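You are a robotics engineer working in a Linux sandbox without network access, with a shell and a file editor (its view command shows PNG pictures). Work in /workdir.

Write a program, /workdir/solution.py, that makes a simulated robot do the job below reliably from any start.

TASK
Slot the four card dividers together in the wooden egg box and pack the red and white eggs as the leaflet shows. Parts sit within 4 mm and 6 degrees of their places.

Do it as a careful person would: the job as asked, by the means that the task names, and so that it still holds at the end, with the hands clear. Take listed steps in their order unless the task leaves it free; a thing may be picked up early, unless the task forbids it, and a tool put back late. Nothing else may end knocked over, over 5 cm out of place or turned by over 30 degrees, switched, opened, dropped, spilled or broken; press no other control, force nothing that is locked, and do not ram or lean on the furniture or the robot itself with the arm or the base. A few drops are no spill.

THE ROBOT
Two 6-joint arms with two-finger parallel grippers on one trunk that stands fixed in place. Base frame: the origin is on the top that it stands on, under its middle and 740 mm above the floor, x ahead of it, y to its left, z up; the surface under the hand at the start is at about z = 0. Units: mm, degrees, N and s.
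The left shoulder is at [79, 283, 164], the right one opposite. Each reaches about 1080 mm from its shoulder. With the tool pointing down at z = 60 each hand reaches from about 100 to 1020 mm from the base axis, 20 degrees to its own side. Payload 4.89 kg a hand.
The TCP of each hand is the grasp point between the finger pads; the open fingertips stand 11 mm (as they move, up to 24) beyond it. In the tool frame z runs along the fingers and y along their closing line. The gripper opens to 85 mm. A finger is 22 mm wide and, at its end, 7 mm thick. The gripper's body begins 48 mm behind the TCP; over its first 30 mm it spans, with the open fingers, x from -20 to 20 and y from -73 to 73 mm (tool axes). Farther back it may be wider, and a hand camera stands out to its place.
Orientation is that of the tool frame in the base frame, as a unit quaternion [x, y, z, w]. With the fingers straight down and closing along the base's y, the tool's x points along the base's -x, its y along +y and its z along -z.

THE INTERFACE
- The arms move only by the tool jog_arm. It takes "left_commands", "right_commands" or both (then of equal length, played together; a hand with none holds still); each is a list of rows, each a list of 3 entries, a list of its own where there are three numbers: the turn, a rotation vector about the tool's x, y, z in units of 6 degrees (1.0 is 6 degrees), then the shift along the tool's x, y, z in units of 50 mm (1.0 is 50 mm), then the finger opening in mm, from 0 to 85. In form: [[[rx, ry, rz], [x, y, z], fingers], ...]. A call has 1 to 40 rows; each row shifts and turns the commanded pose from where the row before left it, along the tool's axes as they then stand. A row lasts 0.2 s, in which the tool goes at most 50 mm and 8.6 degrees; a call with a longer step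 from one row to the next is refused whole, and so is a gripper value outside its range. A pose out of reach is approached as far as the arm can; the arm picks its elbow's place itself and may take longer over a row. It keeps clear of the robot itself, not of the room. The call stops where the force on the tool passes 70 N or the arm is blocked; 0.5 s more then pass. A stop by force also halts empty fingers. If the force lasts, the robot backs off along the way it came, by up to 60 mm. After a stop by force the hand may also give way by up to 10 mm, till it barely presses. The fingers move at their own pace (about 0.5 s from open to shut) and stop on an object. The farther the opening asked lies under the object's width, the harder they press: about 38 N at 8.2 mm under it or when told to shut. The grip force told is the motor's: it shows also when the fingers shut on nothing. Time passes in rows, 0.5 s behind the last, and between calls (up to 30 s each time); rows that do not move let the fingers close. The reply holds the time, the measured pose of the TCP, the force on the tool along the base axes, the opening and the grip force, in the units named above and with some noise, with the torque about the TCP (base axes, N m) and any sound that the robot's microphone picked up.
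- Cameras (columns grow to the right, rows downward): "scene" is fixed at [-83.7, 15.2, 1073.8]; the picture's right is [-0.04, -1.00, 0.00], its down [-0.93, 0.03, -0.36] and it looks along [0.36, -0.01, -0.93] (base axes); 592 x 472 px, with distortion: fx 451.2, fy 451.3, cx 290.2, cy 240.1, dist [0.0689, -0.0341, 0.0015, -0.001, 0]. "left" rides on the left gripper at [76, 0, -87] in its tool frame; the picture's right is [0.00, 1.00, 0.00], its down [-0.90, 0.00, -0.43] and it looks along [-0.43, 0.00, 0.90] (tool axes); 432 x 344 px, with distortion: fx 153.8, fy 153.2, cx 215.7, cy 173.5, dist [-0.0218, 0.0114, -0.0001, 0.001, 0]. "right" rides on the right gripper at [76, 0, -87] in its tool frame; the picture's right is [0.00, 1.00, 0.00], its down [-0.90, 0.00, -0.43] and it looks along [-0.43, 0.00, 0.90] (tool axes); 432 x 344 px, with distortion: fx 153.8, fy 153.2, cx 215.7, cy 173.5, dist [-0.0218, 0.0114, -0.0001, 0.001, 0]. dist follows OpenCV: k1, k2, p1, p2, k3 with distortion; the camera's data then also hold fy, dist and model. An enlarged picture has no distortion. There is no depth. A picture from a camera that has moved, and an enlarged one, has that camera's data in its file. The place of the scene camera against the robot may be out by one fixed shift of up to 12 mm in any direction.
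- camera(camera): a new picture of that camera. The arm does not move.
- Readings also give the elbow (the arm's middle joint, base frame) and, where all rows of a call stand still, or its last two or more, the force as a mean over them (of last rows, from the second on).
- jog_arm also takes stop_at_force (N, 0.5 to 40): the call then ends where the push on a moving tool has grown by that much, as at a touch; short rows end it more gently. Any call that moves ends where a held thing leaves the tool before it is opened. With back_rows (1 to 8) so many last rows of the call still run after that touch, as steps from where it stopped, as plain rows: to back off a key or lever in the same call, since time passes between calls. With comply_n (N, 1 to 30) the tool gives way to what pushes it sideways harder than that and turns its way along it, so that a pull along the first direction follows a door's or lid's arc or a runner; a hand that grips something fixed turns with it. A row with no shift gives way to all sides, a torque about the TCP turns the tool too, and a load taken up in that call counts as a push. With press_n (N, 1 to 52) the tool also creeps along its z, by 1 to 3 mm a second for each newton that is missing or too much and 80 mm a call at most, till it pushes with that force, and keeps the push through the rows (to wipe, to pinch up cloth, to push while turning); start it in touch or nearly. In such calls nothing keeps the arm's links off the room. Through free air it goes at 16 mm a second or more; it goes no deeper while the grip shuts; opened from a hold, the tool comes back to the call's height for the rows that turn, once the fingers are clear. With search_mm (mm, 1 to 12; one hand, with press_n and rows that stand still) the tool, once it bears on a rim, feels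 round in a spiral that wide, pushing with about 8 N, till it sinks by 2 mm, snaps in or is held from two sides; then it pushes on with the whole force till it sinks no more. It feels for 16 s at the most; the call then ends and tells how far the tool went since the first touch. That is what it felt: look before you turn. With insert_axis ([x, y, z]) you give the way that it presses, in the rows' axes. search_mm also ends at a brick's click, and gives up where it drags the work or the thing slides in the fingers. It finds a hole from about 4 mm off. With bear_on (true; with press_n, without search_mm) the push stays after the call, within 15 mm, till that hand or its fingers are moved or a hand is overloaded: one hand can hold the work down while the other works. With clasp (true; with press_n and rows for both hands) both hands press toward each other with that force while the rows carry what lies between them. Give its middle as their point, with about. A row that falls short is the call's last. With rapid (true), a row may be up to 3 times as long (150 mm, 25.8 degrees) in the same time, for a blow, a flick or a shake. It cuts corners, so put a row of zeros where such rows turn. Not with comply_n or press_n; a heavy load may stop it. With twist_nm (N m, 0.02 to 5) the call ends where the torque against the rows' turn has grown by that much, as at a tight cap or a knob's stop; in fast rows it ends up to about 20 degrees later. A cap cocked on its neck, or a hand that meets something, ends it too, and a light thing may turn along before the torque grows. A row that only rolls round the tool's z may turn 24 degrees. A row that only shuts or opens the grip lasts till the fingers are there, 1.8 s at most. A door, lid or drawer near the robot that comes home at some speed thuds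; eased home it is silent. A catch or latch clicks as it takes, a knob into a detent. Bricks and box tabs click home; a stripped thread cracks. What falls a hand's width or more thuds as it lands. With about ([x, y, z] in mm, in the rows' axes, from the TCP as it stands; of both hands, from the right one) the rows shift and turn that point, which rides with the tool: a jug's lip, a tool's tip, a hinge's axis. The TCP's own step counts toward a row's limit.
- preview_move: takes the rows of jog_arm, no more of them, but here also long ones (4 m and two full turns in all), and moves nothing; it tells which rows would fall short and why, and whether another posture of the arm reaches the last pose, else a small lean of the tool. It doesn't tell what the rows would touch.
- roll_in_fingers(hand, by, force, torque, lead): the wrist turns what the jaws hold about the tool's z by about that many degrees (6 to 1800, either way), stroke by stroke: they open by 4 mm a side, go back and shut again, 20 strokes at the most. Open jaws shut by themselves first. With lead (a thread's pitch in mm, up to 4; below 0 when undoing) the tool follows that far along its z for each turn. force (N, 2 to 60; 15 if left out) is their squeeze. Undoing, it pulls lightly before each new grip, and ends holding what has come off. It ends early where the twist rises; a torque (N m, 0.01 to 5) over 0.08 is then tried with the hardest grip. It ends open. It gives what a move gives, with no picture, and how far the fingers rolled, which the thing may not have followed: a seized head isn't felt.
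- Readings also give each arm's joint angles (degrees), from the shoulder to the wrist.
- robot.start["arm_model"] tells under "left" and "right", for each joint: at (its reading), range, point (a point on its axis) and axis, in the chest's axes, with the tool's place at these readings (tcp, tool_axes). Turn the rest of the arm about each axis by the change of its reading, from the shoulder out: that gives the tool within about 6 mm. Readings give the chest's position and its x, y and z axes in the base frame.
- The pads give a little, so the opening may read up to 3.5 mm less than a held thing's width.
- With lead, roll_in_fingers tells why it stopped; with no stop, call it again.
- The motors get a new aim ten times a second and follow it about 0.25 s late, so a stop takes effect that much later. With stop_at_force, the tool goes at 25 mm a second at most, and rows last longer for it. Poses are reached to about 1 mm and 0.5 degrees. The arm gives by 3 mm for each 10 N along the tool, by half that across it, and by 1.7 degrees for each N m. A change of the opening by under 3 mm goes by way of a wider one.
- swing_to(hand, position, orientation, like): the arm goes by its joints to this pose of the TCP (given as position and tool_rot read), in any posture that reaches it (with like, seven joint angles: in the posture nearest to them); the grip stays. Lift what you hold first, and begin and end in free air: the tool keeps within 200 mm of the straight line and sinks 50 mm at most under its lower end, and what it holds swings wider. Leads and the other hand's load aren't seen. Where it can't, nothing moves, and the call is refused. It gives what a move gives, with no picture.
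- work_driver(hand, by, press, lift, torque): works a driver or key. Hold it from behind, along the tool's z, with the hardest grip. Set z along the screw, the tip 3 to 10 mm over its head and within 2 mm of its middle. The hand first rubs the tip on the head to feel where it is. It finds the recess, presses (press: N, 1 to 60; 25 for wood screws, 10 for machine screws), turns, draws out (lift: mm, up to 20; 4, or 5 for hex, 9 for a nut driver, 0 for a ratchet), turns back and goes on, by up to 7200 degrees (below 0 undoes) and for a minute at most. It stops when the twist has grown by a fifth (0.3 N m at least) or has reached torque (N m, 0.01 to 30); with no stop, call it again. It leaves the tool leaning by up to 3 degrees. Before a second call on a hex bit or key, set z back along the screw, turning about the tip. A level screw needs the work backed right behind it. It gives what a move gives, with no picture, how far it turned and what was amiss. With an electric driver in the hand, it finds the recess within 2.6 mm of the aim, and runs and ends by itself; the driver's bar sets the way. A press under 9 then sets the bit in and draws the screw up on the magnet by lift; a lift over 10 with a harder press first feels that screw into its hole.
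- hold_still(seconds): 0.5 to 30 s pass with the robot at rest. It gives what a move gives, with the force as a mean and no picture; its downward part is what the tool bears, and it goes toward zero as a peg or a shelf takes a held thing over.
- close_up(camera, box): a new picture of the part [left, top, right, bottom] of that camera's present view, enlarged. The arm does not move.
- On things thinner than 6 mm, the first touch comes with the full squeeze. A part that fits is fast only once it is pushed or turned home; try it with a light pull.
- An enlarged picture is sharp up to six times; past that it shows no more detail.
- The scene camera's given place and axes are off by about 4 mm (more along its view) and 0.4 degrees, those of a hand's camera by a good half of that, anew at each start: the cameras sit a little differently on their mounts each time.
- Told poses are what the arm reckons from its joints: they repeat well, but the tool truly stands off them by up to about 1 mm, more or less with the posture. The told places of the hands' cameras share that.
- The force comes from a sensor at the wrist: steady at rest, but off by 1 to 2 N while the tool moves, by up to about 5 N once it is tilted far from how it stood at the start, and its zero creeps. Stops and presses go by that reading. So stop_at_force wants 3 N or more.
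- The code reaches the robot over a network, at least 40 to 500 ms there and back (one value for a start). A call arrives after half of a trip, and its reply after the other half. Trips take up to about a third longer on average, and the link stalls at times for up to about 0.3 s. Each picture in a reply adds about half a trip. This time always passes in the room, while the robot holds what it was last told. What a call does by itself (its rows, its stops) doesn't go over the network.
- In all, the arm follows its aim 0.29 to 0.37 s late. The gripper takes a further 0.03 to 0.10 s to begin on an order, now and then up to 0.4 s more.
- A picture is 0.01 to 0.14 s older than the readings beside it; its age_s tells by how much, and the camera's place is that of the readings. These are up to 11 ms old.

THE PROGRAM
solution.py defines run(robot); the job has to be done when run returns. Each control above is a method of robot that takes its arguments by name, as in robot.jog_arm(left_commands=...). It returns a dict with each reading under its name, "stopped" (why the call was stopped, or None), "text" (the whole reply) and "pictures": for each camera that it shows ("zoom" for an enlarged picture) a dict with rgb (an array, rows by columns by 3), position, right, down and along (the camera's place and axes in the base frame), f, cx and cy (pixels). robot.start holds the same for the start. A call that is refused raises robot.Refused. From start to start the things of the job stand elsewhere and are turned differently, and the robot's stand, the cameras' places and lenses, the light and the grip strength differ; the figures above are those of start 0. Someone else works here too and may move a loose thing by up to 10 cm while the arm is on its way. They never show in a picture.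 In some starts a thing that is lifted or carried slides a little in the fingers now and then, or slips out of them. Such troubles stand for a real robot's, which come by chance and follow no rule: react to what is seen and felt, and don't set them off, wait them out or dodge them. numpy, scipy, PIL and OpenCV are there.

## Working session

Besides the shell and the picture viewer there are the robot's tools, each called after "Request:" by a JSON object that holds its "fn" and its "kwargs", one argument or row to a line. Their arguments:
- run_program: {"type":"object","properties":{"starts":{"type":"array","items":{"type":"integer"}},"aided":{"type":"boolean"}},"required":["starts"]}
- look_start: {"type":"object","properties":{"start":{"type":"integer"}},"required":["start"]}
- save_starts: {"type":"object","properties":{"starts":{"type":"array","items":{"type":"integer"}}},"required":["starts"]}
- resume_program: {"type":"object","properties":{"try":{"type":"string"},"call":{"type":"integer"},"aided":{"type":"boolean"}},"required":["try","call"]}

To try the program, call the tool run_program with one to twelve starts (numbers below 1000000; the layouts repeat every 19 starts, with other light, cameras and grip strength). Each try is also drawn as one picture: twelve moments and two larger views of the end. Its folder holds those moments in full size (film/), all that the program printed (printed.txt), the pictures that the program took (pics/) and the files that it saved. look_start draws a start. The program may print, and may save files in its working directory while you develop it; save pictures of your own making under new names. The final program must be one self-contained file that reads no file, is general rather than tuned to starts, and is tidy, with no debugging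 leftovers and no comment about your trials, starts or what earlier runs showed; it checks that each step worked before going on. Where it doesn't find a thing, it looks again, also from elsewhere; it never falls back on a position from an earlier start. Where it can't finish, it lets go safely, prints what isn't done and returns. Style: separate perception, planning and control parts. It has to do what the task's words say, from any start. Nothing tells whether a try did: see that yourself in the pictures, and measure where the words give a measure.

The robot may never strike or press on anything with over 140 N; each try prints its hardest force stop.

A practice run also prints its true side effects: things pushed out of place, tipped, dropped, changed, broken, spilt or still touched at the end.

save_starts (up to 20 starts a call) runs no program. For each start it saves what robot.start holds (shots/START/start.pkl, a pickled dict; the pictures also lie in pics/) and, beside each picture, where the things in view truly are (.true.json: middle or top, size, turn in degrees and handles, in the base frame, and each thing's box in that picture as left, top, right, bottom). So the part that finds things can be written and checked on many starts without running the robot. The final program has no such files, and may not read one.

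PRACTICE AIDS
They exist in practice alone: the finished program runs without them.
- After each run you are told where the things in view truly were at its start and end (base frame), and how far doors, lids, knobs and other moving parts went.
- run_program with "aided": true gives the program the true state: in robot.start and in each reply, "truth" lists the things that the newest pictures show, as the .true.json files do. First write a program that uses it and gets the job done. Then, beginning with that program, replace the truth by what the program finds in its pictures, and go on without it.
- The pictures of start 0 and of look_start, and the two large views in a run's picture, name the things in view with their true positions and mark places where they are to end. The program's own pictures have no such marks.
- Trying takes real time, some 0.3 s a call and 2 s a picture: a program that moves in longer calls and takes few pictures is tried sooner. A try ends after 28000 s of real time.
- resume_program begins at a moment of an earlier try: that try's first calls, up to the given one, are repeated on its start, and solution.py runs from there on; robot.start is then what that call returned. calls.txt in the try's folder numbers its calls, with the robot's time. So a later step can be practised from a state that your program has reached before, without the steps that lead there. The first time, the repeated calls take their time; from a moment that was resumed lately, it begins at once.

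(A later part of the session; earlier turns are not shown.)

```bash
cd /workdir && cat parts/10_geometry.py parts/20_view.py parts/22_cards.py
```

```text
"""Slot four card dividers into the wooden egg box and pack the eggs as the leaflet shows.

The file has five parts: geometry, perception, planning, control and the job itself.
Lengths are in mm, forces in N and angles in degrees; places are in the base frame.
"""
import itertools
from dataclasses import dataclass, field, replace

import cv2
import numpy as np
from scipy import ndimage
from scipy.optimize import least_squares
from scipy.spatial.distance import cdist
from scipy.spatial.transform import Rotation

# =============================================================================
# Geometry
# =============================================================================

UP = np.array([0.0, 0.0, 1.0])

BOX_OUTER, BOX_INNER = 88.5, 76.5       # half widths
BOX_FLOOR, BOX_RIM = 14.0, 42.0         # heights
GROOVE_OFFSET, GROOVE_END, GROOVE_HALF_WIDTH = 26.0, 81.5, 2.0
CELL_PITCH = 52.0

CARD_HALF_LENGTH, CARD_HEIGHT, CARD_THICKNESS = 80.5, 28.0, 3.0
CARD_HALF_SIZE = np.array([CARD_HALF_LENGTH, CARD_THICKNESS / 2, CARD_HEIGHT / 2])
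RACK_CARD_TOP, RACK_HEIGHT = 36.0, 16.0

EGG_HALF_LENGTH, EGG_RADIUS, EGG_TAPER = 29.0, 22.0, 0.12
TRAY_PLATE, TRAY_CUPS = 4.0, 16.0       # heights

LEAFLET_WIDTH, LEAFLET_LENGTH, LEAFLET_LEAN, LEAFLET_DEPTH = 420.0, 297.0, 28.0, 193.0

PAD_HALF_WIDTH = 11.0
CAMERA_IN_TOOL = np.array([76.0, 0.0, -87.0])


def unit(v):
    return v / np.maximum(np.linalg.norm(v, axis=-1, keepdims=True), 1e-9)


def dot(a, b):
    return np.einsum("...i,...i->...", a, b)


def span(a, b):
    return float(np.linalg.norm(np.subtract(a, b)))


def heading(angle):
    """The level unit vector at this angle from the base's x."""
    return np.array([np.cos(np.radians(angle)), np.sin(np.radians(angle)), 0.0])


def bearing(v):
    return float(np.degrees(np.arctan2(v[1], v[0])))


def wrap(angle, period=360.0):
    return (angle + period / 2) % period - period / 2


def angle_between(a, b):
    return float(np.degrees(np.arccos(np.clip(unit(a) @ unit(b), -1, 1))))


def turn(rotation_vector):
    return Rotation.from_rotvec(rotation_vector, degrees=True).as_matrix()


def turn_vector(matrix):
    return Rotation.from_matrix(matrix).as_rotvec(degrees=True)


def turn_onto(a, b):
    """The shortest rotation that takes direction a to direction b."""
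    return turn(unit(np.cross(a, b)) * angle_between(a, b))


def pointing_down(yaw, pitch=0.0):
    """Tool axes with the fingers down; the hand camera then looks toward heading(yaw)."""
    return turn(UP * yaw) @ np.diag([-1.0, 1.0, -1.0]) @ turn([0.0, pitch, 0.0])


def fingertip_reach(opening):
    """How far the fingertips stand beyond the TCP."""
    return float(np.interp(opening, [0, 20, 42, 60, 73, 85], [24.5, 24.3, 22.3, 19.0, 15.5, 11.0]))


def grid(xs, ys, z=0.0):
    x, y = np.meshgrid(xs, ys, indexing="ij")
    return np.stack([x, y, np.full(x.shape, z)], axis=-1)


def block_corners(xs, ys, zs):
    return np.array(list(itertools.product(xs, ys, zs)), float)


@dataclass(frozen=True, eq=False)
class Pose:
    """A frame: its origin, and its axes as the columns of a matrix."""
    origin: np.ndarray
    axes: np.ndarray

    @staticmethod
    def level(x, y, yaw, z=0.0):
        return Pose(np.array([x, y, z], float), turn(UP * yaw))

    @property
    def yaw(self):
        return bearing(self.axes[:, 0])

    def to_world(self, points):
        return np.asarray(points, float) @ self.axes.T + self.origin

    def to_local(self, points):
        return (np.asarray(points, float) - self.origin) @ self.axes

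    def shifted(self, shift):
        return Pose(self.origin + shift, self.axes)

    def backed(self, distance):
        """Drawn back along its own z."""
        return self.shifted(-distance * self.axes[:, 2])

    def turn_to(self, other):
        return turn_vector(self.axes.T @ other.axes)

    def toward(self, other, share):
        return Pose(self.origin + share * (other.origin - self.origin), self.axes @ turn(share * self.turn_to(other)))

    def inverse(self):
        return Pose(-self.origin @ self.axes, self.axes.T)

    def __matmul__(self, other):
        return Pose(self.to_world(other.origin), self.axes @ other.axes)


def _egg_spheres():
    """The egg as a row of inscribed spheres: places along its axis, and radii."""
    t = np.cos(np.linspace(0, np.pi, 400))
    height, radius = EGG_HALF_LENGTH * t, EGG_RADIUS * np.sqrt(1 - t * t) * (1 - EGG_TAPER * t)
    places = np.linspace(-10.0, 17.0, 19)
    return places, np.hypot(height - places[:, None], radius).min(axis=1)


EGG_SPHERE_PLACES, EGG_SPHERE_RADII = _egg_spheres()


@dataclass(frozen=True, eq=False)
class Egg:
    """An egg; its axis runs from the blunt end to the tip."""
    colour: str
    centre: np.ndarray
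    axis: np.ndarray
    outlines: tuple = ()        # as the cameras have seen it lie

    @property
    def tilt(self):
        return angle_between(self.axis, UP)

    @property
    def spheres(self):
        """Rows of x, y, z and radius."""
        return np.column_stack([self.centre + EGG_SPHERE_PLACES[:, None] * self.axis, EGG_SPHERE_RADII])

    @property
    def belly(self):
        """The middle of its widest ring."""
        return self.spheres[np.argmax(EGG_SPHERE_RADII), :3]

    @property
    def foot(self):
        """The height of what it rests on; it lies a little lower on its side than its outline suggests."""
        return float((self.spheres[:, 2] - EGG_SPHERE_RADII).min() + 1.7 * np.hypot(*self.axis[:2]))

    def width(self, direction):
        places = EGG_SPHERE_PLACES * (self.axis @ direction)
        return float((places + EGG_SPHERE_RADII).max() - (places - EGG_SPHERE_RADII).min())

    def moved(self, pose):
        return Egg(self.colour, pose.to_world(self.centre), pose.axes @ self.axis)

    def resting_on(self, height):
        return replace(self, centre=self.centre + UP * (height - self.foot))


@dataclass(frozen=True, eq=False)
class Card:
    """A divider; its pose lies in the middle of the edge that belongs on top, with x along that edge."""
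    pose: Pose
    slots_up: bool
    fallen: bool = False

    @property
    def centre(self):
        return self.pose.to_world(CARD_MIDDLE.origin)

    @property
    def face(self):
        """The normal of its upper face."""
        return self.pose.axes[:, 1] * (1 if self.pose.axes[2, 1] > 0 else -1)

    @property
    def corners(self):
        """With a margin all round."""
        return (self.pose @ CARD_MIDDLE).to_world(block_corners(*np.outer(CARD_HALF_SIZE + 2.5, [-1, 1])))

    @property
    def spheres(self):
        points = block_corners(np.linspace(-75, 75, 16), [0], [-6, 6 - CARD_HEIGHT])
        return np.column_stack([self.pose.to_world(points), np.full(len(points), 6.0)])

    def moved(self, pose):
        return replace(self, pose=pose @ self.pose)


# In the box's frame: the places of the two lower and the two upper cards, and the egg cells.
GROOVES = [Pose.level(0, 0, yaw, BOX_RIM) @ Pose.level(0, side * GROOVE_OFFSET, 0)
           for yaw in (0, 90) for side in (1, -1)]
CELLS = list(itertools.product((-1, 0, 1), repeat=2))
HALF_TURN = Pose.level(0, 0, 180)
CARD_MIDDLE = Pose.level(0, 0, 0, -CARD_HEIGHT / 2)


def cell_centre(box, cell):
    """Where the middle of an egg lies that stands in this cell."""
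    return box.to_world([CELL_PITCH * cell[0], CELL_PITCH * cell[1], BOX_FLOOR + EGG_HALF_LENGTH])


def rim_corners(box, margin):
    sides = [-BOX_OUTER - margin, BOX_OUTER + margin]
    return box.to_world(block_corners(sides, sides, [BOX_RIM]))


# =============================================================================
# Perception: pictures
# =============================================================================

WORK_X, WORK_Y = (-20.0, 720.0), (-720.0, 580.0)      # the part of the table that is searched


def brightness(logs):
    return logs.mean(axis=-1)


def coolness(logs):
    """Low on wood and cloth, middling on white and grey things, high on the cards."""
    return logs[..., 2] - logs[..., 0]


def redness(logs):
    """Near zero or below on everything but the red eggs."""
    return 0.6 * logs[..., 0] + 0.4 * logs[..., 2] - logs[..., 1]


def seen_mean(values, axis, least=0.5):
    """The mean of the samples that were seen; NaN where too few were."""
    seen = np.isfinite(values)
    mean = np.where(seen, values, 0).sum(axis=axis) / np.maximum(seen.sum(axis=axis), 1)
    return np.where(seen.mean(axis=axis) >= least, mean, np.nan)


def peak_place(values, index):
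    """The place of a peak to a fraction of a sample."""
    if not 0 < index < len(values) - 1:
        return float(index)
    before, at, after = values[index - 1:index + 2]
    return index + float(np.clip(0.5 * (after - before) / max(2 * at - before - after, 1e-9), -0.5, 0.5))


def disc(radius):
    return cv2.getStructuringElement(cv2.MORPH_ELLIPSE, (2 * int(radius) + 1,) * 2)


class View:
    """A picture of a hand camera as logarithms of its colours, with NaN where something hides the table."""

    def __init__(self, picture, tool, mount, opening):
        self.tool, self.camera = tool, tool @ mount
        self.focal = np.array([picture["f"], picture.get("fy", picture["f"])])
        self.middle = np.array([picture["cx"], picture["cy"]])
        rgb = np.asarray(picture["rgb"], np.float32)
        if picture.get("dist") is not None:
            matrix = np.array([[self.focal[0], 0, self.middle[0]], [0, self.focal[1], self.middle[1]], [0, 0, 1]])
            maps = cv2.initUndistortRectifyMap(matrix, np.asarray(picture["dist"], float), None, matrix,
                                               rgb.shape[1::-1], cv2.CV_32FC1)
            rgb = cv2.remap(rgb, *maps, cv2.INTER_LINEAR, borderMode=cv2.BORDER_REPLICATE)
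        self.logs = np.log(cv2.GaussianBlur(rgb, (0, 0), 0.6) + 8)
        self._hide_hand(opening)

    def _hide_hand(self, opening):
        face, tip = opening / 2, fingertip_reach(opening)
        pad = block_corners([-13, 13], [face - 1.5, face + 16], [tip + 1.5, tip - 45])
        linkage = np.concatenate([block_corners([-21, 21], [face - 2, face + 36], [tip - 39]),
                                  block_corners([-21, 21], [0, 76], [-90])])
        for side in ([1, 1, 1], [1, -1, 1]):
            self.hide(self.tool.to_world(pad * side))
            self.hide(self.tool.to_world(linkage * side))
        self.hide(self.tool.to_world(block_corners([-30, 30], [-40, 40], [-46, -90])))

    def hide(self, points):
        """Blank what a convex thing with these corners covers."""
        pixels = self.project(points).reshape(-1, 2)
        pixels = pixels[np.isfinite(pixels[:, 0])]
        if len(pixels) >= 3:
            mask = np.zeros(self.logs.shape[:2], np.uint8)
            cv2.fillConvexPoly(mask, cv2.convexHull(np.round(pixels).astype(np.int32)), 1)
            self.logs[mask > 0] = np.nan

    def hide_spheres(self, spheres, margin=0.0):
        """Blank what the convex hull of these spheres covers."""
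        centres, radii = spheres[:, :3], spheres[:, 3] + margin
        sight = unit(centres - self.camera.origin)[:, None]
        across = unit(np.cross(sight, self.camera.axes[:, 1]))
        angles = np.linspace(0, 2 * np.pi, 20, endpoint=False)[:, None]
        ring = np.cos(angles) * across + np.sin(angles) * np.cross(sight, across)
        self.hide(centres[:, None] + ring * np.reshape(radii, (-1, 1, 1)))

    def project(self, points):
        local = self.camera.to_local(points)
        depth = np.where(local[..., 2:] > 10, local[..., 2:], np.nan)
        return local[..., :2] / depth * self.focal + self.middle

    def sample(self, points):
        """The colours at a 2-D array of points."""
        pixels = np.nan_to_num(self.project(points), nan=-9).astype(np.float32)
        return cv2.remap(self.logs, pixels, None, cv2.INTER_LINEAR, borderValue=(np.nan,) * 3)

    def share_seen(self, centre, half_width):
        """How much of a level square round this point is in sight."""
        steps = np.linspace(-half_width, half_width, 7)
        return float(np.isfinite(self.sample(grid(steps, steps) + centre)).mean())

    def onto_height(self, points, height):
        """Slide points along their lines of sight to this height."""
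        sight = points - self.camera.origin
        return self.camera.origin + sight * (height - self.camera.origin[2]) / sight[..., 2:]

    def pixel_size(self, point):
        return float(self.camera.to_local(point)[2] / self.focal[0])

    def table_colour(self):
        points = grid(np.arange(60.0, 520.0, 8.0), np.arange(*WORK_Y, 8.0))
        return np.nanmedian(self.sample(points), axis=(0, 1))


def along_mean(image, length, axis):
    return ndimage.uniform_filter1d(image, int(length) // 2 * 2 + 1, axis=axis, mode="constant")


def shifted(image, steps, axis):
    """The image read so many samples farther along an axis."""
    return np.roll(image, -int(round(steps)), axis=axis)


# =============================================================================
# Perception: cards
# =============================================================================


def spot_cards(view, around, reach):
    """Rough poses of upright cards: long, thin stripes that are bluer than both their sides."""
    step = 2.0
    steps = np.arange(-reach - 85, reach + 85, step)
    points = grid(steps, steps, RACK_CARD_TOP - 6)
    candidates = []
    for yaw in np.arange(0.0, 180.0, 2.0):
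        frame = Pose.level(around[0], around[1], yaw)
        cool = coolness(view.sample(frame.to_world(points)))
        ridge = np.nan_to_num(np.tanh((cool - np.maximum(shifted(cool, 7, 1), shifted(cool, -7, 1))) / 0.3))
        halves = along_mean(ridge, CARD_HALF_LENGTH / step, 0)
        ends = np.stack([shifted(halves, sign * CARD_HALF_LENGTH / 2 / step, 0) for sign in (1, -1)])
        score = (ends.mean(axis=0) + ends.min(axis=0)) / 2
        for place in zip(*np.nonzero((score > 0.35) & (score == ndimage.maximum_filter(score, (41, 11))))):
            candidates.append((score[place], Pose.level(*frame.to_world(points[place])[:2], yaw, RACK_CARD_TOP)))
    cards = []
    for _, card in sorted(candidates, key=lambda candidate: -candidate[0]):
        if all((np.abs(other.to_local(card.origin)[:2]) > (110, 22)).any() for other in cards):
            cards.append(card)
    return cards


def _edge_place(profile, places, blur):
    """Where a profile falls most steeply, and by how much per mm."""
    step = places[1] - places[0]
    slope = np.nan_to_num(-ndimage.gaussian_filter1d(profile, blur / abs(step), order=1)) / abs(step)
    peak = int(slope.argmax())
    return places[0] + step * peak_place(slope, peak), slope[peak]


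def _card_colour(view, points):
    """Blue less red, without logarithms, so that an edge lies midway between its two sides."""
    logs = view.sample(points)
    colours = np.exp(logs - seen_mean(logs.reshape(-1, 3), 0, 0.05))
    return colours[..., 2] - colours[..., 0]


def card_overhang(view, card, sign, reach):
    """How much farther along its length the card lies, going by one of its ends; None if that isn't seen."""
    alongs = sign * (CARD_HALF_LENGTH + np.arange(-reach, reach + 6, 0.1))
    profile = seen_mean(coolness(view.sample(card.to_world(grid(alongs, np.linspace(-0.9, 0.9, 9))))), 1)
    beyond = np.flatnonzero(profile < 0.35 * profile[:20].mean() + 0.65 * np.fmin.reduce(profile))
    if len(beyond):
        profile = profile[:beyond[0] + 30]
    along, slope = _edge_place(profile, alongs, max(0.4, view.pixel_size(card.origin)))
    if slope < 0.1:
        return None
    corners = [(CARD_HALF_LENGTH - 1, 0), (CARD_HALF_LENGTH, -1), (CARD_HALF_LENGTH, 1.5 - CARD_HEIGHT)]
    seen = card.to_world([along, 0, 0])
    return sign * min(sign * card.to_local(view.onto_height(seen, card.to_world([along, 0, z])[2]))[0] - x
                      for x, z in corners)


def card_line(view, guess, reach):
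    """The guess moved sideways onto the card's top, going by the edge that faces away from the camera; or None."""
    card = guess
    for _ in range(2):
        away = -1.0 if card.to_local(view.camera.origin)[1] > 0 else 1.0
        across = away * np.arange(-reach, reach + CARD_THICKNESS, 0.1)
        rows = []
        for along in (-71, -60, -48, -37, -15, -5, 5, 15, 37, 48, 60, 71):
            profile = seen_mean(_card_colour(view, card.to_world(grid(along + np.linspace(-4, 4, 25), across))), 0)
            rows.append((along, *_edge_place(profile, across, max(0.3, 0.6 * view.pixel_size(card.origin)))))
        alongs, edges, slopes = np.array(rows).T
        alongs, middles = alongs[slopes > 0.1], edges[slopes > 0.1] - away * CARD_THICKNESS / 2
        if len(alongs) < 7:
            return None
        line = least_squares(lambda v: v[0] + v[1] * alongs - middles, [np.median(middles), 0], loss="cauchy", f_scale=0.3)
        if (np.abs(line.fun) < 0.6).sum() < 6:
            return None
        card = card @ Pose.level(0, line.x[0], np.degrees(line.x[1]))
    return card


def card_rise(view, seat):
    """How far the two ends of a card stand over their seat, seen from aside; None if no card is there."""
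    line = card_line(view, seat, 7.0)
    if line is None:
        return None
    _, aside, above = seat.to_local(view.camera.origin)
    offsets = seat.to_local(line.to_world([[-70, 0, 0], [70, 0, 0]]))[:, 1]
    return above * offsets / (offsets - aside)


def fit_card(view, guess, reach=7.0):
    """The exact pose of an upright card from a close picture, or None."""
    card = card_line(view, guess, reach)
    if card is None:
        return None
    shift = card_overhang(view, card, np.sign(card.to_local(view.camera.origin)[0]), 2 * reach)
    return None if shift is None else card @ Pose.level(shift, 0, 0)


def notch_contrast(view, card):
    """How strongly the card's top edge is broken where its two slots would open."""
    offsets = np.arange(-10, 10.01, 0.25)
    beside = np.abs(offsets) > 5.5
    contrasts = []
    for slot in (GROOVE_OFFSET, -GROOVE_OFFSET):
        strip = view.sample(card.to_world(grid(slot + offsets, np.linspace(-0.7, 0.7, 7)))).mean(axis=1)
        if np.isfinite(strip).all():
            strip = ndimage.gaussian_filter1d(strip, 2.0, axis=0)
            slope, level = np.polyfit(offsets[beside], strip[beside], 1)
            deviation = np.abs(strip - level - offsets[:, None] * slope).max(axis=1)
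            contrasts.append(deviation[~beside].max() - deviation[beside].max())
    return float(np.mean(contrasts)) if contrasts else np.nan


def stands_upright(view, card):
    """Whether the card's colour ends on the camera's side where that of an upright card would."""
    near = 1.0 if card.to_local(view.camera.origin)[1] > 0 else -1.0
    alongs = np.linspace(-70, 70, 29)
    top, beside = (coolness(view.sample(card.to_world(grid(alongs, [y], z)))) for y, z in ((0, 0), (5 * near, -CARD_HEIGHT)))
    return (top - beside > 0.2).mean() > 0.4


def side_by_side(cards):
    """The largest group of cards that stand parallel in a row, as in the rack."""
    def beside(a, b):
        return abs(wrap(a.yaw - b.yaw, 180)) < 7 and (np.abs(a.to_local(b.origin)[:2]) < (25, 140)).all()

    return max(([b for b in cards if beside(a, b)] for a in cards), key=len, default=[])


def held_card(view, load):
    """How a card sits in the fingers now: flat between the pads, with its end where the camera sees it."""
    normal = load.pose.axes[:, 1]
    held = Pose(load.pose.origin * [1, 0, 1], turn_onto(normal, normal * [0, 1, 0]) @ load.pose.axes)
    sign = np.sign(held.axes[0, 0])
    across = np.arange(-5, 5, 0.05)
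    profile = seen_mean(_card_colour(view, (view.tool @ held).to_world(grid(sign * np.linspace(58, 70, 25), across))), 0)
    sides = [_edge_place(profile[::way], across[::way], 0.3)[0] for way in (1, -1)]
    if abs(sides[0] - sides[1] - CARD_THICKNESS) < 0.8:
        held = held @ Pose.level(0, np.mean(sides), 0)
    return replace(load, pose=held @ Pose.level(card_overhang(view, view.tool @ held, sign, 14.0) or 0.0, 0, 0))


def cardness(logs, table):
    """Over 0.55 on the cards, whose shaded faces are less blue but darker than all else."""
    colours = np.exp(logs) - 7
    shade = np.clip(table[0] - logs[..., 0] - 0.8, 0, 0.6)
    return np.log(colours[..., 2] / colours[..., 0]) - coolness(table) + 0.45 * shade


def spot_fallen_card(view, around, reach, table):
    """A level frame along the plainest stripe of a card's colour and length, or None."""
    step = 2.5
    steps = np.arange(-reach, reach, step)
    points = grid(steps, steps, 20.0)
    best_score, best = 0.25, None
    for yaw in np.arange(0.0, 180.0, 2.0):
        frame = Pose.level(around[0], around[1], yaw)
        blue = np.nan_to_num(np.clip((cardness(view.sample(frame.to_world(points)), table) - 0.53) / 0.15, -0.3, 1))
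        lengthwise = along_mean(blue, 2 * CARD_HALF_LENGTH / step, 0)
        score = 0.8 * lengthwise + 0.2 * along_mean(lengthwise, CARD_HEIGHT / step, 1)
        place = np.unravel_index(score.argmax(), score.shape)
        if score[place] > best_score:
            best_score, best = score[place], Pose.level(*frame.to_world(points[place])[:2], yaw, 20.0)
    return best


def card_outline(view, stripe, table):
    """The lines of sight that graze the card on this stripe, without its slots."""
    step = 0.5
    points = stripe.to_world(grid(np.arange(-120, 120, step), np.arange(-36, 36, step)))
    colour = ndimage.gaussian_filter(cardness(view.sample(points), table), (1.5, 0.5), truncate=2.0)
    labels, _ = ndimage.label(ndimage.binary_opening(colour > 0.52, np.ones((9, 2))))
    middle = labels.shape[1] // 2
    inside = (labels > 0) & np.isin(labels, labels[80:-80, middle - 4:middle + 5])
    hidden = ndimage.binary_dilation(np.isnan(colour), iterations=2)
    outside = ~ndimage.binary_closing(ndimage.binary_fill_holes(inside) | hidden, np.ones((19, 1)))
    border = (inside & ndimage.binary_dilation(outside)) | (outside & ndimage.binary_dilation(inside))
    return view.camera.origin, unit(points[border][::5] - view.camera.origin)


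def card_misfit(outlines, middle):
    """How far the lines of sight pass from a card with this pose of its middle."""
    misfits = []
    for origin, rays in outlines:
        normals = unit(np.cross((rays @ middle.axes)[:, None], np.eye(3)))
        misfits.append((np.abs(normals @ middle.to_local(origin)) - np.abs(normals) @ CARD_HALF_SIZE).max(axis=1))
    return np.concatenate(misfits)


def fit_fallen_card(outlines, guess, play):
    """The pose of a card's middle that fits the outlines, and the share of them that it explains.

    The play says how far its height and its slant may differ from the guess.
    A last unknown takes up the blur, by which all outlines seem a little wider or narrower.
    """
    def pose_of(values):
        return Pose(guess.origin + values[:3], turn(values[3:6]) @ guess.axes)

    def residuals(values, scale):
        misfits = card_misfit(outlines, pose_of(values)) - values[6]
        return np.concatenate([misfits / (1 + (misfits / scale) ** 2) ** 0.4, values[2:5] / play, 6 * scale * values[6:]])

    values = np.zeros(7)
    for scale in (6.0, 1.5, 0.6):
        values = least_squares(residuals, values, args=(scale,), max_nfev=20).x
    on_card = np.abs(card_misfit(outlines, pose_of(values)) - values[6]) < 0.8
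    return pose_of(values), on_card.sum() / max(len(on_card), 100 * len(outlines))


def measure_fallen_card(views, stripes, table, slots_up):
    """The card that several pictures show on these stripes, or None."""
    outlines = [card_outline(view, stripe, table) for view, stripe in zip(views, stripes)]
    place = np.mean([stripe.origin for stripe in stripes], axis=0)
    fits = [fit_fallen_card(outlines, Pose(place, stripes[0].axes @ turn([roll, 0, 0])), 100.0) for roll in (0, 45, 90, 135)]
    middle, share = max(fits, key=lambda fit: fit[1])
    if share < 0.55:
        return None
    gaps = []
    for z in (8.0, -8.0):
        points = middle.to_world(grid([-GROOVE_OFFSET, GROOVE_OFFSET], [0], z) + grid([0, 6, -6], [0])[:, 0])
        samples = np.concatenate([view.sample(points) for view in views])
        gaps.append(np.nansum(np.abs(samples[:, 1:] - samples[:, :1]).max(axis=2).min(axis=1)))
    if (gaps[0] > gaps[1]) != slots_up:
        middle = middle @ Pose(np.zeros(3), turn([180, 0, 0]))
    return Card(middle @ CARD_MIDDLE.inverse(), slots_up, fallen=True)


def refit_fallen_card(view, card, table):
    """The pose of a fallen card corrected from one more picture, or None if it has moved."""
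    along = card.pose.axes[:, 0]
    across = unit(np.cross(view.camera.origin - card.centre, along))
    outline = card_outline(view, Pose(card.centre, np.column_stack([along, across, np.cross(along, across)])), table)
    middle, share = fit_fallen_card([outline], card.pose @ CARD_MIDDLE, 0.2)
    return middle @ CARD_MIDDLE.inverse() if share > 0.4 and span(middle.origin, card.centre) < 8 else None
```

```bash
cd /workdir && cat parts/33_grasps.py parts/40_control.py
```

```text
# =============================================================================
# Planning: grasps and places to put things down
# =============================================================================

HOVER = 55.0                # a hand takes its last look this far before a grasp
CARD_OPENING, CARD_GRIP_DEPTH = 20.0, 14.0
MEETING_GAP = 130.0         # a hand comes straight at the other's card from this far
CELL_OPENING = 50.0         # fits between the packed eggs
CELL_GRIP_HEIGHT = 29.5     # of the fingertips over the blunt end: they stay just above the dividers
MOST_LEAN = 68.0


@dataclass(frozen=True, eq=False)
class Transfer:
    """Which hand takes a thing, how, and where the thing is to end."""
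    side: str
    thing: object
    grasp: Pose
    opening: float
    goal: object        # a groove, a cell, or an egg as it is to lie on the table
    cost: float

    @property
    def by_edges(self):
        return isinstance(self.thing, Card) and abs(self.thing.pose.axes[:, 1] @ self.grasp.axes[:, 1]) < 0.5


def grasp_costs(hand, poses, scene, least_room=1.5):
    """What speaks against closing or opening the fingers at each pose; infinite where the hand doesn't fit."""
    costs = np.array([80.0 * sum(span(pose.origin, bad.origin) < 12 and np.linalg.norm(pose.turn_to(bad)) < 25
                                 for bad in scene.failed) for pose in poses])
    for back in (0.0, HOVER, HOVER / 3):
        alive = np.flatnonzero(np.isfinite(costs))
        if len(alive):
            backed = [poses[k].backed(back) for k in alive]
            room, slack = hand.room(backed, scene), hand.slack(backed)
            tightness = 6 * np.maximum(8 - room, 0) + 2 * np.maximum(10 - slack, 0)
            costs[alive] = np.where((room > least_room) & (slack > 0), np.maximum(costs[alive], tightness), np.inf)
    return costs


def idle_place(hand, poses, other):
    """A place at which the other hand is out of the way of all these poses, or None."""
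    return next((place for place in parking_places(other.side)
                 if hand.slack(poses, replace(other, pose=place)).min() > 0), None)


def workable(hand, pose, other, scene):
    """Whether the hand can come to this pose and leave it again."""
    above = [pose.shifted(UP * 95), pose.backed(HOVER).shifted(UP * 45)]
    return (replace(hand, load=None).room(above, scene).min() > TRAVEL_ROOM + 2
            and idle_place(hand, [pose, pose.backed(HOVER), *above], other) is not None)


def cheapest_pose(hand, poses, costs, other, scene):
    """The workable pose that costs least, and its cost; None and infinity if there is none."""
    for k in np.argsort(costs)[:12]:
        if np.isfinite(costs[k]) and workable(hand, poses[k], other, scene):
            return poses[k], costs[k]
    return None, np.inf


def lean_of(pose):
    return angle_between(pose.axes[:, 2], -UP)


def pressing_pose(hand, point, other, scene):
    """A pose with the shut fingertips on this point, or None."""
    poses = [Pose(point + UP * PAD_HALF_WIDTH * abs(np.sin(np.radians(pitch))), pointing_down(yaw, pitch))
             .backed(fingertip_reach(0)) for yaw in range(0, 360, 15) for pitch in (0, 15, -15, 30, -30)]
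    hand = replace(hand, opening=0.0)
    costs = grasp_costs(hand, [pose.shifted(UP * 8) for pose in poses], scene) + 0.1 * hand.travel_cost(poses)
    return cheapest_pose(hand, poses, costs + [2 * lean_of(pose) for pose in poses], other, scene)[0]


def card_release(hand, groove, other, scene):
    """The tool's pose when the card that it holds sits in the groove, and its cost."""
    seat = scene.box @ groove
    poses = [place @ hand.load.pose.inverse() for place in (seat, seat @ HALF_TURN)]
    empty = replace(hand, opening=CARD_OPENING, load=None)
    return cheapest_pose(hand, poses, grasp_costs(empty, poses, scene) + 0.1 * hand.travel_cost(poses), other, scene)


def top_grasp(card, yaw, pitch):
    """The tool's pose when it pinches a card with this pose by the middle of its top edge."""
    depth = CARD_GRIP_DEPTH - PAD_HALF_WIDTH * abs(np.sin(np.radians(pitch)))
    return card @ Pose(-UP * depth, pointing_down(yaw, pitch)).backed(fingertip_reach(0))


def holding(hand, grasp, thing):
    return replace(hand, pose=grasp, load=thing.moved(grasp.inverse()))


def card_transfer(hand, card, groove, other, scene):
    """The most upright way for this hand to take a card by the middle of its top edge, or None."""
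    hand, scene = replace(hand, opening=CARD_OPENING, load=None), scene.without(card)
    if angle_between(card.pose.axes[:, 2], UP) > 50:
        return None
    for lean in (0, 10, 20, 30, 40):
        options = []
        for yaw, pitch in itertools.product((0, 180), {lean, -lean}):
            grasp = top_grasp(card.pose, yaw, pitch)
            _, cost = cheapest_pose(hand, [grasp], grasp_costs(hand, [grasp], scene), other, scene)
            if np.isfinite(cost):
                cost += card_release(holding(hand, grasp, card), groove, other, scene)[1]
            if np.isfinite(cost):
                options.append(Transfer(hand.side, card, grasp, CARD_OPENING, groove, cost + 2 * lean))
        if options:
            return min(options, key=lambda option: option.cost)
    return None


def meeting_poses(giver, taker, groove, scene):
    """Where the hand that holds a card by its edges offers it, and where the other pinches it; or None."""
    held, taker = giver.load.pose, replace(taker, opening=CARD_OPENING, load=None)
    for pitch, z, x, swing, yaw in itertools.product((0, 20, -20), (150, 210), (300, 370, 230), (0, 25, -25), (0, 180)):
        across = heading(swing + (90 if taker.side == "left" else -90))
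        top, face = unit(across + UP), unit(across - UP) * np.sign(held.axes[2, 1])
        card = Pose(np.array([x, 0.0, z]), np.column_stack([np.cross(face, top), face, top]))
        offer, grasp = card @ held.inverse(), top_grasp(card, yaw, pitch)
        hands = replace(giver, pose=offer), holding(taker, grasp, replace(giver.load, pose=card))
        if all(a.slack([a.pose])[0] > 5 and a.slack([a.pose.backed(MEETING_GAP)], b)[0] > 0
               and a.room([a.pose, a.pose.backed(MEETING_GAP)], scene).min() > TRAVEL_ROOM + 5
               for a, b in (hands, hands[::-1])) and card_release(hands[1], groove, giver, scene)[0] is not None:
            return offer, grasp
    return None


def edge_transfer(hand, card, groove, other, scene):
    """Lift a lying card by its two long edges, near one end, to pass it to the other hand; or None."""
    scene, options = scene.without(card), []
    along = card.pose.axes[:, 0]
    face = Pose(card.centre, np.column_stack([along, np.cross(card.face, along), card.face]))
    for (play, penalty), offset in itertools.product(((12.0, 0.0), (5.0, 25.0)), (62, -62, 50, -50)):
        opened = replace(hand, opening=CARD_HEIGHT + play, load=None)
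        poses = [face @ Pose(np.array([offset, 0.0, 0.0]), pointing_down(yaw)).backed(fingertip_reach(CARD_HEIGHT) + 6)
                 for yaw in (0, 180)]
        pose, cost = cheapest_pose(opened, poses, grasp_costs(opened, poses, scene, 0.8), other, scene)
        if pose is not None and lean_of(pose) < 50:
            cost += penalty - abs(offset) - 8 * min(opened.room([pose.backed(-10)], scene)[0], 1.0)
            options.append(Transfer(hand.side, card, pose.backed(-6), opened.opening, groove, cost))
    return next((option for option in sorted(options, key=lambda option: option.cost)[:4]
                 if meeting_poses(holding(replace(hand, opening=CARD_HEIGHT), option.grasp, card), other, groove, scene)),
                None)


def card_drag(hand, card, other, scene):
    """The fingertips' pose on a fallen card and a shift that gives it more room and lays it flatter; or None."""
    scene, options = scene.without(card), []
    pose = pressing_pose(hand, card.centre + UP * 12 * (1 - card.face[2]), other, scene)
    if pose is None:
        return None
    body = card.pose.to_world(block_corners(np.linspace(-80, 80, 41), [0], [0, -14, -CARD_HEIGHT])) + UP * 3
    fingers = card.pose.to_world(block_corners([-60, 60], [0], [6, -CARD_HEIGHT - 6])) + UP * 14
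    for angle, length in itertools.product(range(0, 360, 30), (25, 45, 65)):
        shift = length * heading(card.pose.yaw + angle)
        sweep = np.linspace(0, 1, 12)[:, None] * shift
        rubbing = np.maximum(1.5 - scene.distance(body + sweep[:, None]), 0).sum(axis=1)
        path = [pose.shifted(step + UP * 5) for step in sweep]
        if replace(hand, opening=0.0).room(path, scene).min() > 1 and hand.slack(path).min() > 0:
            room = np.minimum(scene.distance(fingers + shift), 14).reshape(2, 2).min(axis=1).max()
            options.append((room - 0.3 * rubbing.mean() - 0.01 * length + 0.4 * min(shift @ card.face, 20), shift))
    return (pose, max(options, key=lambda option: option[0])[1]) if options else None


def egg_release(hand, goal, other, scene):
    """The tool's pose when the egg that it holds is at its goal, and its cost."""
    axis = hand.pose.axes @ hand.load.axis
    axes = turn_onto(axis, UP) @ hand.pose.axes
    in_cell = goal in CELLS
    centre = cell_centre(scene.box, goal) if in_cell else goal.centre
    if in_cell:
        turns = scene.box.yaw + 45 - bearing(axes[:, 1]) + np.arange(0, 360, 90)
    elif goal.tilt < 1:
        turns = np.arange(0, 360, 15)
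    else:
        axes, turns = turn(UP * (bearing(goal.axis) - bearing(axis))) @ hand.pose.axes, [0]
        axes = turn_onto(axes @ hand.load.axis, goal.axis) @ axes
    poses = [Pose(centre, turn(UP * angle) @ axes) @ Pose(-hand.load.centre, np.eye(3)) for angle in turns]
    empty = replace(hand, opening=release_opening(hand.load, in_cell), load=None)
    costs = grasp_costs(empty, [pose.shifted(UP * 7 * in_cell) for pose in poses], scene, 0.5)
    if in_cell:
        costs += [0.15 * span(pose.to_world(CAMERA_IN_TOOL)[:2], scene.box.origin[:2]) for pose in poses]
    return cheapest_pose(hand, poses, costs + 0.1 * hand.travel_cost(poses), other, scene)


def release_opening(held, in_cell):
    return CELL_OPENING if in_cell else min(held.width([0, 1, 0]) + 20, 85.0)


def free_spots(scene, near):
    """Bare places on the table, the roomiest and nearest first."""
    points = grid(np.arange(110.0, 600.0, 15.0), np.arange(-620.0, 480.0, 15.0), 3.0).reshape(-1, 3)
    room = scene.distance_from_things(points)
    beside = np.abs(scene.leaflet.to_local(points) - [LEAFLET_DEPTH, 0, 0])[:, :2] - [LEAFLET_DEPTH, LEAFLET_WIDTH / 2]
    failed = [cdist(points[:, :2], [pose.origin[:2]])[:, 0] for pose in scene.failed]
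    room = np.minimum.reduce([room, beside.max(axis=1), post_distance(points) - 30, *failed])
    reach = np.linalg.norm(np.abs(points[:, :2]) - np.abs(SHOULDER[:2]), axis=1)
    scores = np.where((room > 45) & (reach > 300), np.minimum(room, 85) - 0.04 * cdist(points, [near])[:, 0], -np.inf)
    spots = []
    while np.isfinite(scores.max()) and len(spots) < 12:
        spots.append(points[scores.argmax()] * [1, 1, 0])
        scores[cdist(points, spots[-1:])[:, 0] < 60] = -np.inf
    return spots


def table_release(hand, other, scene):
    """The tool's pose when its load, held as it is, rests on a bare spot; or None."""
    for spot in free_spots(scene, hand.pose.origin):
        poses = []
        for angle in range(0, 360, 30):
            pose = Pose(spot, turn(UP * angle) @ hand.pose.axes)
            spheres = hand.load.moved(pose).spheres
            poses.append(pose.shifted(-UP * (spheres[:, 2] - spheres[:, 3]).min()))
        costs = grasp_costs(hand, [pose.shifted(UP * 10) for pose in poses], scene) + 0.1 * hand.travel_cost(poses)
        pose, _ = cheapest_pose(hand, poses, costs, other, scene)
        if pose is not None:
            return pose
    return None


def _egg_frame(egg, point):
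    """A frame with z along the egg's axis and y level."""
    return Pose(point, turn(UP * bearing(egg.axis)) @ turn([0, egg.tilt, 0]))


def _best_grasp(hand, egg, poses, extra, other, scene):
    """The best of these grasps, with the opening that suits it and its cost; or None."""
    poses = [pose for pose in poses if lean_of(pose) < MOST_LEAN]
    if not poses:
        return None
    base = extra + 0.03 * hand.travel_cost(poses)
    base += np.array([0.02 * lean_of(pose) ** 2 + 100 * abs(pose.axes[2, 1]) for pose in poses])
    width = max(egg.width(pose.axes[:, 1]) for pose in poses)
    options = []
    for play, penalty in ((18.0, 0.0), (8.0, 20.0)):
        opened = replace(hand, opening=width + play, load=None)
        pose, cost = cheapest_pose(opened, poses, base + penalty + grasp_costs(opened, poses, scene), other, scene)
        if pose is not None:
            options.append(Transfer(hand.side, egg, pose, opened.opening, None, cost))
    return min(options, key=lambda option: option.cost, default=None)


def _with_goal(hand, grasps, goals, other, scene):
    """The grasp and the goal that cost least together, or None; the goals come best first."""
    best = None
    for option in sorted(filter(None, grasps), key=lambda option: option.cost)[:8]:
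        loaded = holding(hand, option.grasp, option.thing)
        for rank, goal in enumerate(goals):
            if best is not None and best.cost < option.cost + 2 * rank + 15:
                break
            cost = option.cost + 2 * rank + egg_release(loaded, goal, other, scene)[1]
            if cost < (best.cost if best else np.inf):
                best = replace(option, goal=goal, cost=cost)
    return best


def packing_transfer(hand, egg, cell, other, scene):
    """Take the egg along its axis, high enough up to set it into a cell; or None."""
    scene, grasps = scene.without(egg), []
    for pitch in (0, 8, -8, 16, -16):
        height = CELL_GRIP_HEIGHT - EGG_HALF_LENGTH + PAD_HALF_WIDTH * abs(np.sin(np.radians(pitch)))
        tips = [_egg_frame(egg, egg.centre) @ Pose(UP * height, pointing_down(yaw, pitch)) for yaw in range(0, 360, 10)]
        poses = [tip.backed(fingertip_reach(2 * EGG_RADIUS)) for tip in tips]
        grasps.append(_best_grasp(hand, egg, poses, 4.0 * abs(pitch), other, scene))
        if grasps[0] is not None and grasps[0].cost < 32:
            break
    return _with_goal(hand, grasps, [cell], other, scene)


def standing_transfer(hand, egg, other, scene):
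    """Take the egg across its belly, at any slant to its axis, and stand it on a bare spot; or None."""
    goals = [Egg(egg.colour, spot, UP).resting_on(0.0) for spot in free_spots(scene.without(egg), egg.centre)]
    goals = [goal for goal in goals if egg.tilt > 5 or span(goal.centre, egg.centre) > 50]
    scene, grasps = scene.without(egg), []
    for pitch in range(-64, 65, 8):
        for depth in (8.0, 2.0, -4.0):
            tips = [_egg_frame(egg, egg.belly) @ Pose(np.zeros(3), pointing_down(yaw, pitch)) for yaw in range(0, 360, 15)]
            poses = [tip.backed(fingertip_reach(2 * EGG_RADIUS) - depth) for tip in tips if abs(tip.axes[2, 1]) < 0.55]
            grasps.append(_best_grasp(hand, egg, poses, 0.02 * pitch ** 2 + (8 - depth) ** 2, other, scene))
            if grasps[-1] is not None:
                break
    return _with_goal(hand, grasps, goals, other, scene)


def shifting_transfer(hand, egg, other, scene):
    """Take a lying egg any way round and lay it where it can be stood up; or None."""
    scene, grasps = scene.without(egg), []
    for yaw, depth in itertools.product(range(0, 180, 15), (8.0, 1.0, -5.0)):
        width = egg.width(heading(yaw + 90))
        poses = [Pose((egg.centre + egg.belly) / 2, pointing_down(yaw + half, pitch)).backed(fingertip_reach(width) - depth)
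                 for half in (0, 180) for pitch in (0, 20, -20, 40, -40)]
        grasps.append(_best_grasp(hand, egg, poses, 3 * (width - 2 * EGG_RADIUS) + (8 - depth) ** 2, other, scene))
    if not any(grasps):
        return None
    for spot, angle in itertools.product(free_spots(scene, egg.centre)[:4], (0, 45, -45, 90, -90, 135, -135, 180)):
        axis = turn(UP * (bearing(egg.axis) + angle)) @ turn([0, min(egg.tilt, 115), 0]) @ UP
        goal = Egg(egg.colour, spot, axis).resting_on(0.0)
        option = _with_goal(hand, grasps, [goal], other, scene)
        if option and (standing_transfer(hand, goal, other, scene) or standing_transfer(other, goal, hand, scene)):
            return option
    return None


def adapted_transfer(transfer, egg, hand, scene):
    """The transfer fitted to the egg as it was measured last; None if it has to be planned anew."""
    known = transfer.thing
    if span(egg.centre, known.centre) > 8 or angle_between(egg.axis, known.axis) > 6 or scene.cell_of(egg):
        return None
    spin = wrap(bearing(egg.axis) - bearing(known.axis)) if egg.tilt > 30 else 0.0
    grasp = Pose(egg.centre, turn(UP * spin)) @ transfer.grasp.shifted(-known.centre)
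    fits = replace(hand, opening=transfer.opening).room([grasp], scene.without(egg))[0] > 0.3
    return replace(transfer, thing=egg, grasp=grasp) if fits else None


def next_card_transfer(hands, scene):
    """The next card to go into the box: first those with their slots up. None if no hand can take one."""
    grooves = [groove for groove in GROOVES[:2] if groove not in scene.filled]
    cards = [card for card in scene.cards if card.slots_up == bool(grooves)]
    grooves = grooves or [groove for groove in GROOVES[2:] if groove not in scene.filled]
    fallen = [card for card in cards if card.fallen]
    for way, (hand, other) in itertools.product((card_transfer, edge_transfer), (hands, hands[::-1])):
        options = [way(hand, card, grooves[0], other, scene) for card in fallen or cards]
        if any(options):
            return min(filter(None, options), key=lambda option: option.cost)
    return None


def next_egg_transfer(hands, scene):
    """The next move of an egg: red before white, and straight into a cell where that can be done."""
    open_cells, loose = scene.open_cells(), scene.loose_eggs()
    colour = "red" if any(scene.plan[cell] == "red" for cell in open_cells) else "white"
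    astray = [egg for egg in loose if scene.in_box(egg.centre)]
    due = astray or [egg for egg in loose if egg.colour == colour]
    neighbours = [egg for egg in loose if egg not in due and any(span(egg.centre, e.centre) < 110 for e in due)]

    def into_cell(hand, egg, other, scene):
        cells = [cell for cell in open_cells if scene.plan[cell] == egg.colour == colour
                 and all(e is egg or span(e.centre[:2], cell_centre(scene.box, cell)[:2]) > 48 for e in astray)]
        cell = max(cells, key=lambda cell: span(cell_centre(scene.box, cell), egg.centre), default=None)
        return cell and packing_transfer(hand, egg, cell, other, scene)

    for way, eggs in ((into_cell, due), (standing_transfer, due), (shifting_transfer, due),
                      (standing_transfer, neighbours), (shifting_transfer, neighbours)):
        for hand, other in (hands, hands[::-1]):
            options = [way(hand, egg, other, scene) for egg in eggs]
            if any(options):
                return min(filter(None, options), key=lambda option: option.cost)
    return None


# =============================================================================
# Control
# =============================================================================

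ROW_TURN, ROW_SHIFT, MOST_ROWS = 6.0, 50.0, 40
EGG_SQUEEZE = 9.5           # the opening asked lies this far under an egg's width
EDGE_SQUEEZE = 3.0          # a card held by its edges is only just pinched


class Setback(Exception):
    """A step didn't go as expected; the job looks again and goes on from what it finds."""


def camera_pose(picture):
    axes = np.column_stack([picture["right"], picture["down"], picture["along"]])
    return Pose(np.array(picture["position"], float), Rotation.from_matrix(axes).as_matrix())


def eased(length):
    """Places, one a row, that cover a length given in full rows, starting and ending gently."""
    for count in itertools.count(1):
        speeds = np.minimum(np.minimum(np.arange(1, count + 1), np.arange(count, 0, -1)) / 4, 1)
        if speeds.sum() >= length:
            return np.cumsum(speeds) * length / speeds.sum()


class Arm:
    """One arm with its gripper and camera."""

    def __init__(self, robot, side):
        self.robot, self.side = robot, side
        self._read(robot.start)
        self.aim, self.fingers, self.load = self.pose, 85.0, None
        self.lens = robot.start["pictures"][side]
        self.told_mount = self.mount = self.pose.inverse() @ camera_pose(self.lens)

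    @property
    def hand(self):
        return Hand(self.side, self.pose, max(self.opening, self.fingers), self.load)

    def _read(self, reply):
        axes = Rotation.from_quat(reply[f"{self.side}_tool_rot"]).as_matrix()
        self.pose = Pose(np.array(reply[f"{self.side}_position"], float), axes)
        self.opening = float(reply[f"{self.side}_opening"])

    def _play(self, poses, **options):
        """Run one row for each pose, and tell whether the call was stopped."""
        rows = [[(a.turn_to(b) / ROW_TURN).tolist(), (a.to_local(b.origin) / ROW_SHIFT).tolist(), self.fingers]
                for a, b in zip([self.aim] + poses, poses)]
        try:
            reply = self.robot.jog_arm(**{f"{self.side}_commands": rows}, **options)
        except self.robot.Refused as refusal:
            raise Setback(f"a move was refused: {refusal}") from refusal
        self._read(reply)
        self.aim = self.pose if reply["stopped"] else poses[-1]
        if self.load is not None and self.opening < self.fingers + 1.2:
            self.load = None
            raise Setback(f"the {self.side} hand has lost what it held")
        return bool(reply["stopped"])

    def can_follow(self, path):
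        """Ask the robot whether it reaches every pose of a path."""
        poses = path[::-1][::len(path) // MOST_ROWS + 1][::-1]
        rows = [[(a.turn_to(b) / ROW_TURN).tolist(), (a.to_local(b.origin) / ROW_SHIFT).tolist(), self.fingers]
                for a, b in zip([self.aim] + poses, poses)]
        try:
            return "fall short" not in self.robot.preview_move(**{f"{self.side}_commands": rows})["text"]
        except self.robot.Refused:
            return False

    def follow(self, path, pace=1.0):
        """Move through free air."""
        path = [self.aim] + path
        step = 46.0 if self.load is None else 34.0
        lengths = [max(span(a.origin, b.origin) / step, np.linalg.norm(a.turn_to(b)) / 8.2) / pace
                   for a, b in zip(path, path[1:])]
        marks = np.append(0, np.cumsum(lengths) + 1e-9)
        calls = int(marks[-1] / (MOST_ROWS - 5)) + 1
        for call in range(calls):
            places = np.interp(marks[-1] * call / calls + eased(marks[-1] / calls), marks, np.arange(len(path)))
            poses = [path[int(place)].toward(path[min(int(place) + 1, len(path) - 1)], place % 1) for place in places]
            if self._play(poses + poses[-1:]) or span(self.pose.origin, self.aim.origin) > 8:
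                self.aim = self.pose
                self.pause()
                raise Setback(f"the {self.side} arm was held up on its way")
        self.aim = self.aim.toward(self.pose, 0.3)

    def feel(self, goal, force, gentle):
        """Move straight, the last stretch slowly, and tell whether something resisted with this force."""
        length = span(goal.origin, self.aim.origin)
        brisk = max(length - gentle, 0.0)
        places = np.append(np.linspace(0, brisk, int(np.ceil(brisk / 4.8)) + 1)[1:],
                           np.linspace(brisk, length, int((length - brisk) / 1.2) + 2)[1:])
        poses = [self.aim.toward(goal, place / length) for place in places]
        return any(self._play(poses[k:k + MOST_ROWS], stop_at_force=force) for k in range(0, len(poses), MOST_ROWS))

    def drag(self, shift, force):
        """Move level while the fingertips press down."""
        count = int(np.linalg.norm(shift) / 4) + 1
        self._play([self.aim] * 6 + [self.aim.shifted(shift * (k + 1) / count) for k in range(count)], press_n=force)
        self.aim = self.pose

    def withdraw(self, shift):
        self.follow([self.aim.shifted(shift)], 0.4)

    def pause(self):
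        self._play([self.aim])

    def set_fingers(self, opening):
        self.load, self.fingers = None, float(np.clip(opening, 0, 85))
        self.pause()

    def grip(self, thing, width, squeeze):
        """Close on a thing, and tell whether the fingers stopped at its width."""
        self.set_fingers(width - squeeze)
        self.pause()
        if self.fingers + 1.2 < self.opening < width + 5:
            self.load = thing.moved(self.pose.inverse())
        return self.load is not None

    def look(self, points=None):
        """A picture of the hand's camera, enlarged to these points if there are any."""
        if points is None:
            picture = self.robot.camera(camera=self.side)["pictures"][self.side]
        else:
            local = (self.pose @ self.mount).to_local(points).reshape(-1, 3)
            size = np.array(np.shape(self.lens["rgb"])[1::-1], float)
            pixels = local[:, :2] / np.maximum(local[:, 2:], 10) * self.lens["f"] + [self.lens["cx"], self.lens["cy"]]
            low, high = np.clip([pixels.min(axis=0), pixels.max(axis=0)], 0, size)
            half = size / 2 * np.clip(((high - low) / size).max(), 1 / 6, 1)
            middle = np.clip((low + high) / 2, half, size - half)
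            box = np.round([middle - half, middle + half]).ravel().tolist()
            picture = self.robot.close_up(camera=self.side, box=box)["pictures"]["zoom"]
        tool = Pose(self.pose.origin, camera_pose(picture).axes @ self.told_mount.axes.T)
        return View(picture, tool, self.mount, self.opening)


class Arms:
    """Both arms, kept out of each other's way."""

    def __init__(self, robot, scene):
        self.scene = scene
        self.left, self.right = Arm(robot, "left"), Arm(robot, "right")

    def __iter__(self):
        return iter((self.left, self.right))

    def __getitem__(self, side):
        return self.left if side == "left" else self.right

    def other(self, arm):
        return self.right if arm is self.left else self.left

    def go(self, arm, goal):
        """Move one arm while the other stands still, and tell whether there was a way."""
        if span(arm.pose.origin, goal.origin) < 2 and np.linalg.norm(arm.pose.turn_to(goal)) < 1:
            return True
        for path in itertools.islice(routes(arm.hand, goal, self.other(arm).hand, self.scene), 5):
            if arm.can_follow(path):
                arm.follow(path)
                return True
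        return False

    def park(self, arm):
        return any(self.go(arm, place) for place in parking_places(arm.side))

    def travel(self, arm, goal, then=()):
        """Take a hand to the goal; the other arm makes room for that and for the poses that follow."""
        other = self.other(arm)
        if other.pose.origin[2] < UNSEEN_HEIGHT:
            self.park(other)
        for _ in range(2):
            for place in [other.pose] + parking_places(other.side):
                clear = arm.hand.slack([goal, *then], replace(other.hand, pose=place)).min() > -4
                if clear and self.go(other, place) and self.go(arm, goal):
                    return
            self.park(arm)
        raise Setback(f"the {arm.side} hand has no clear way")

    def look(self, arm, points=None):
        """A picture in which the arms and what the hand holds are blanked."""
        view = arm.look(points)
        for each in self:
            posture = each.hand.posture
            for name in posture.rods:
                centres, radii = posture.link_spheres([name])
                ahead = view.camera.to_local(centres[0])[:, 2] > radii
                view.hide_spheres(np.column_stack([centres[0], radii])[ahead])
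        if arm.load is not None:
            view.hide_spheres(arm.load.moved(view.tool).spheres, 2.0 * isinstance(arm.load, Egg))
        view.hide(self.other(arm).pose.to_world(block_corners([-55, 100], [-70, 70], [25, -170])))
        return view
```

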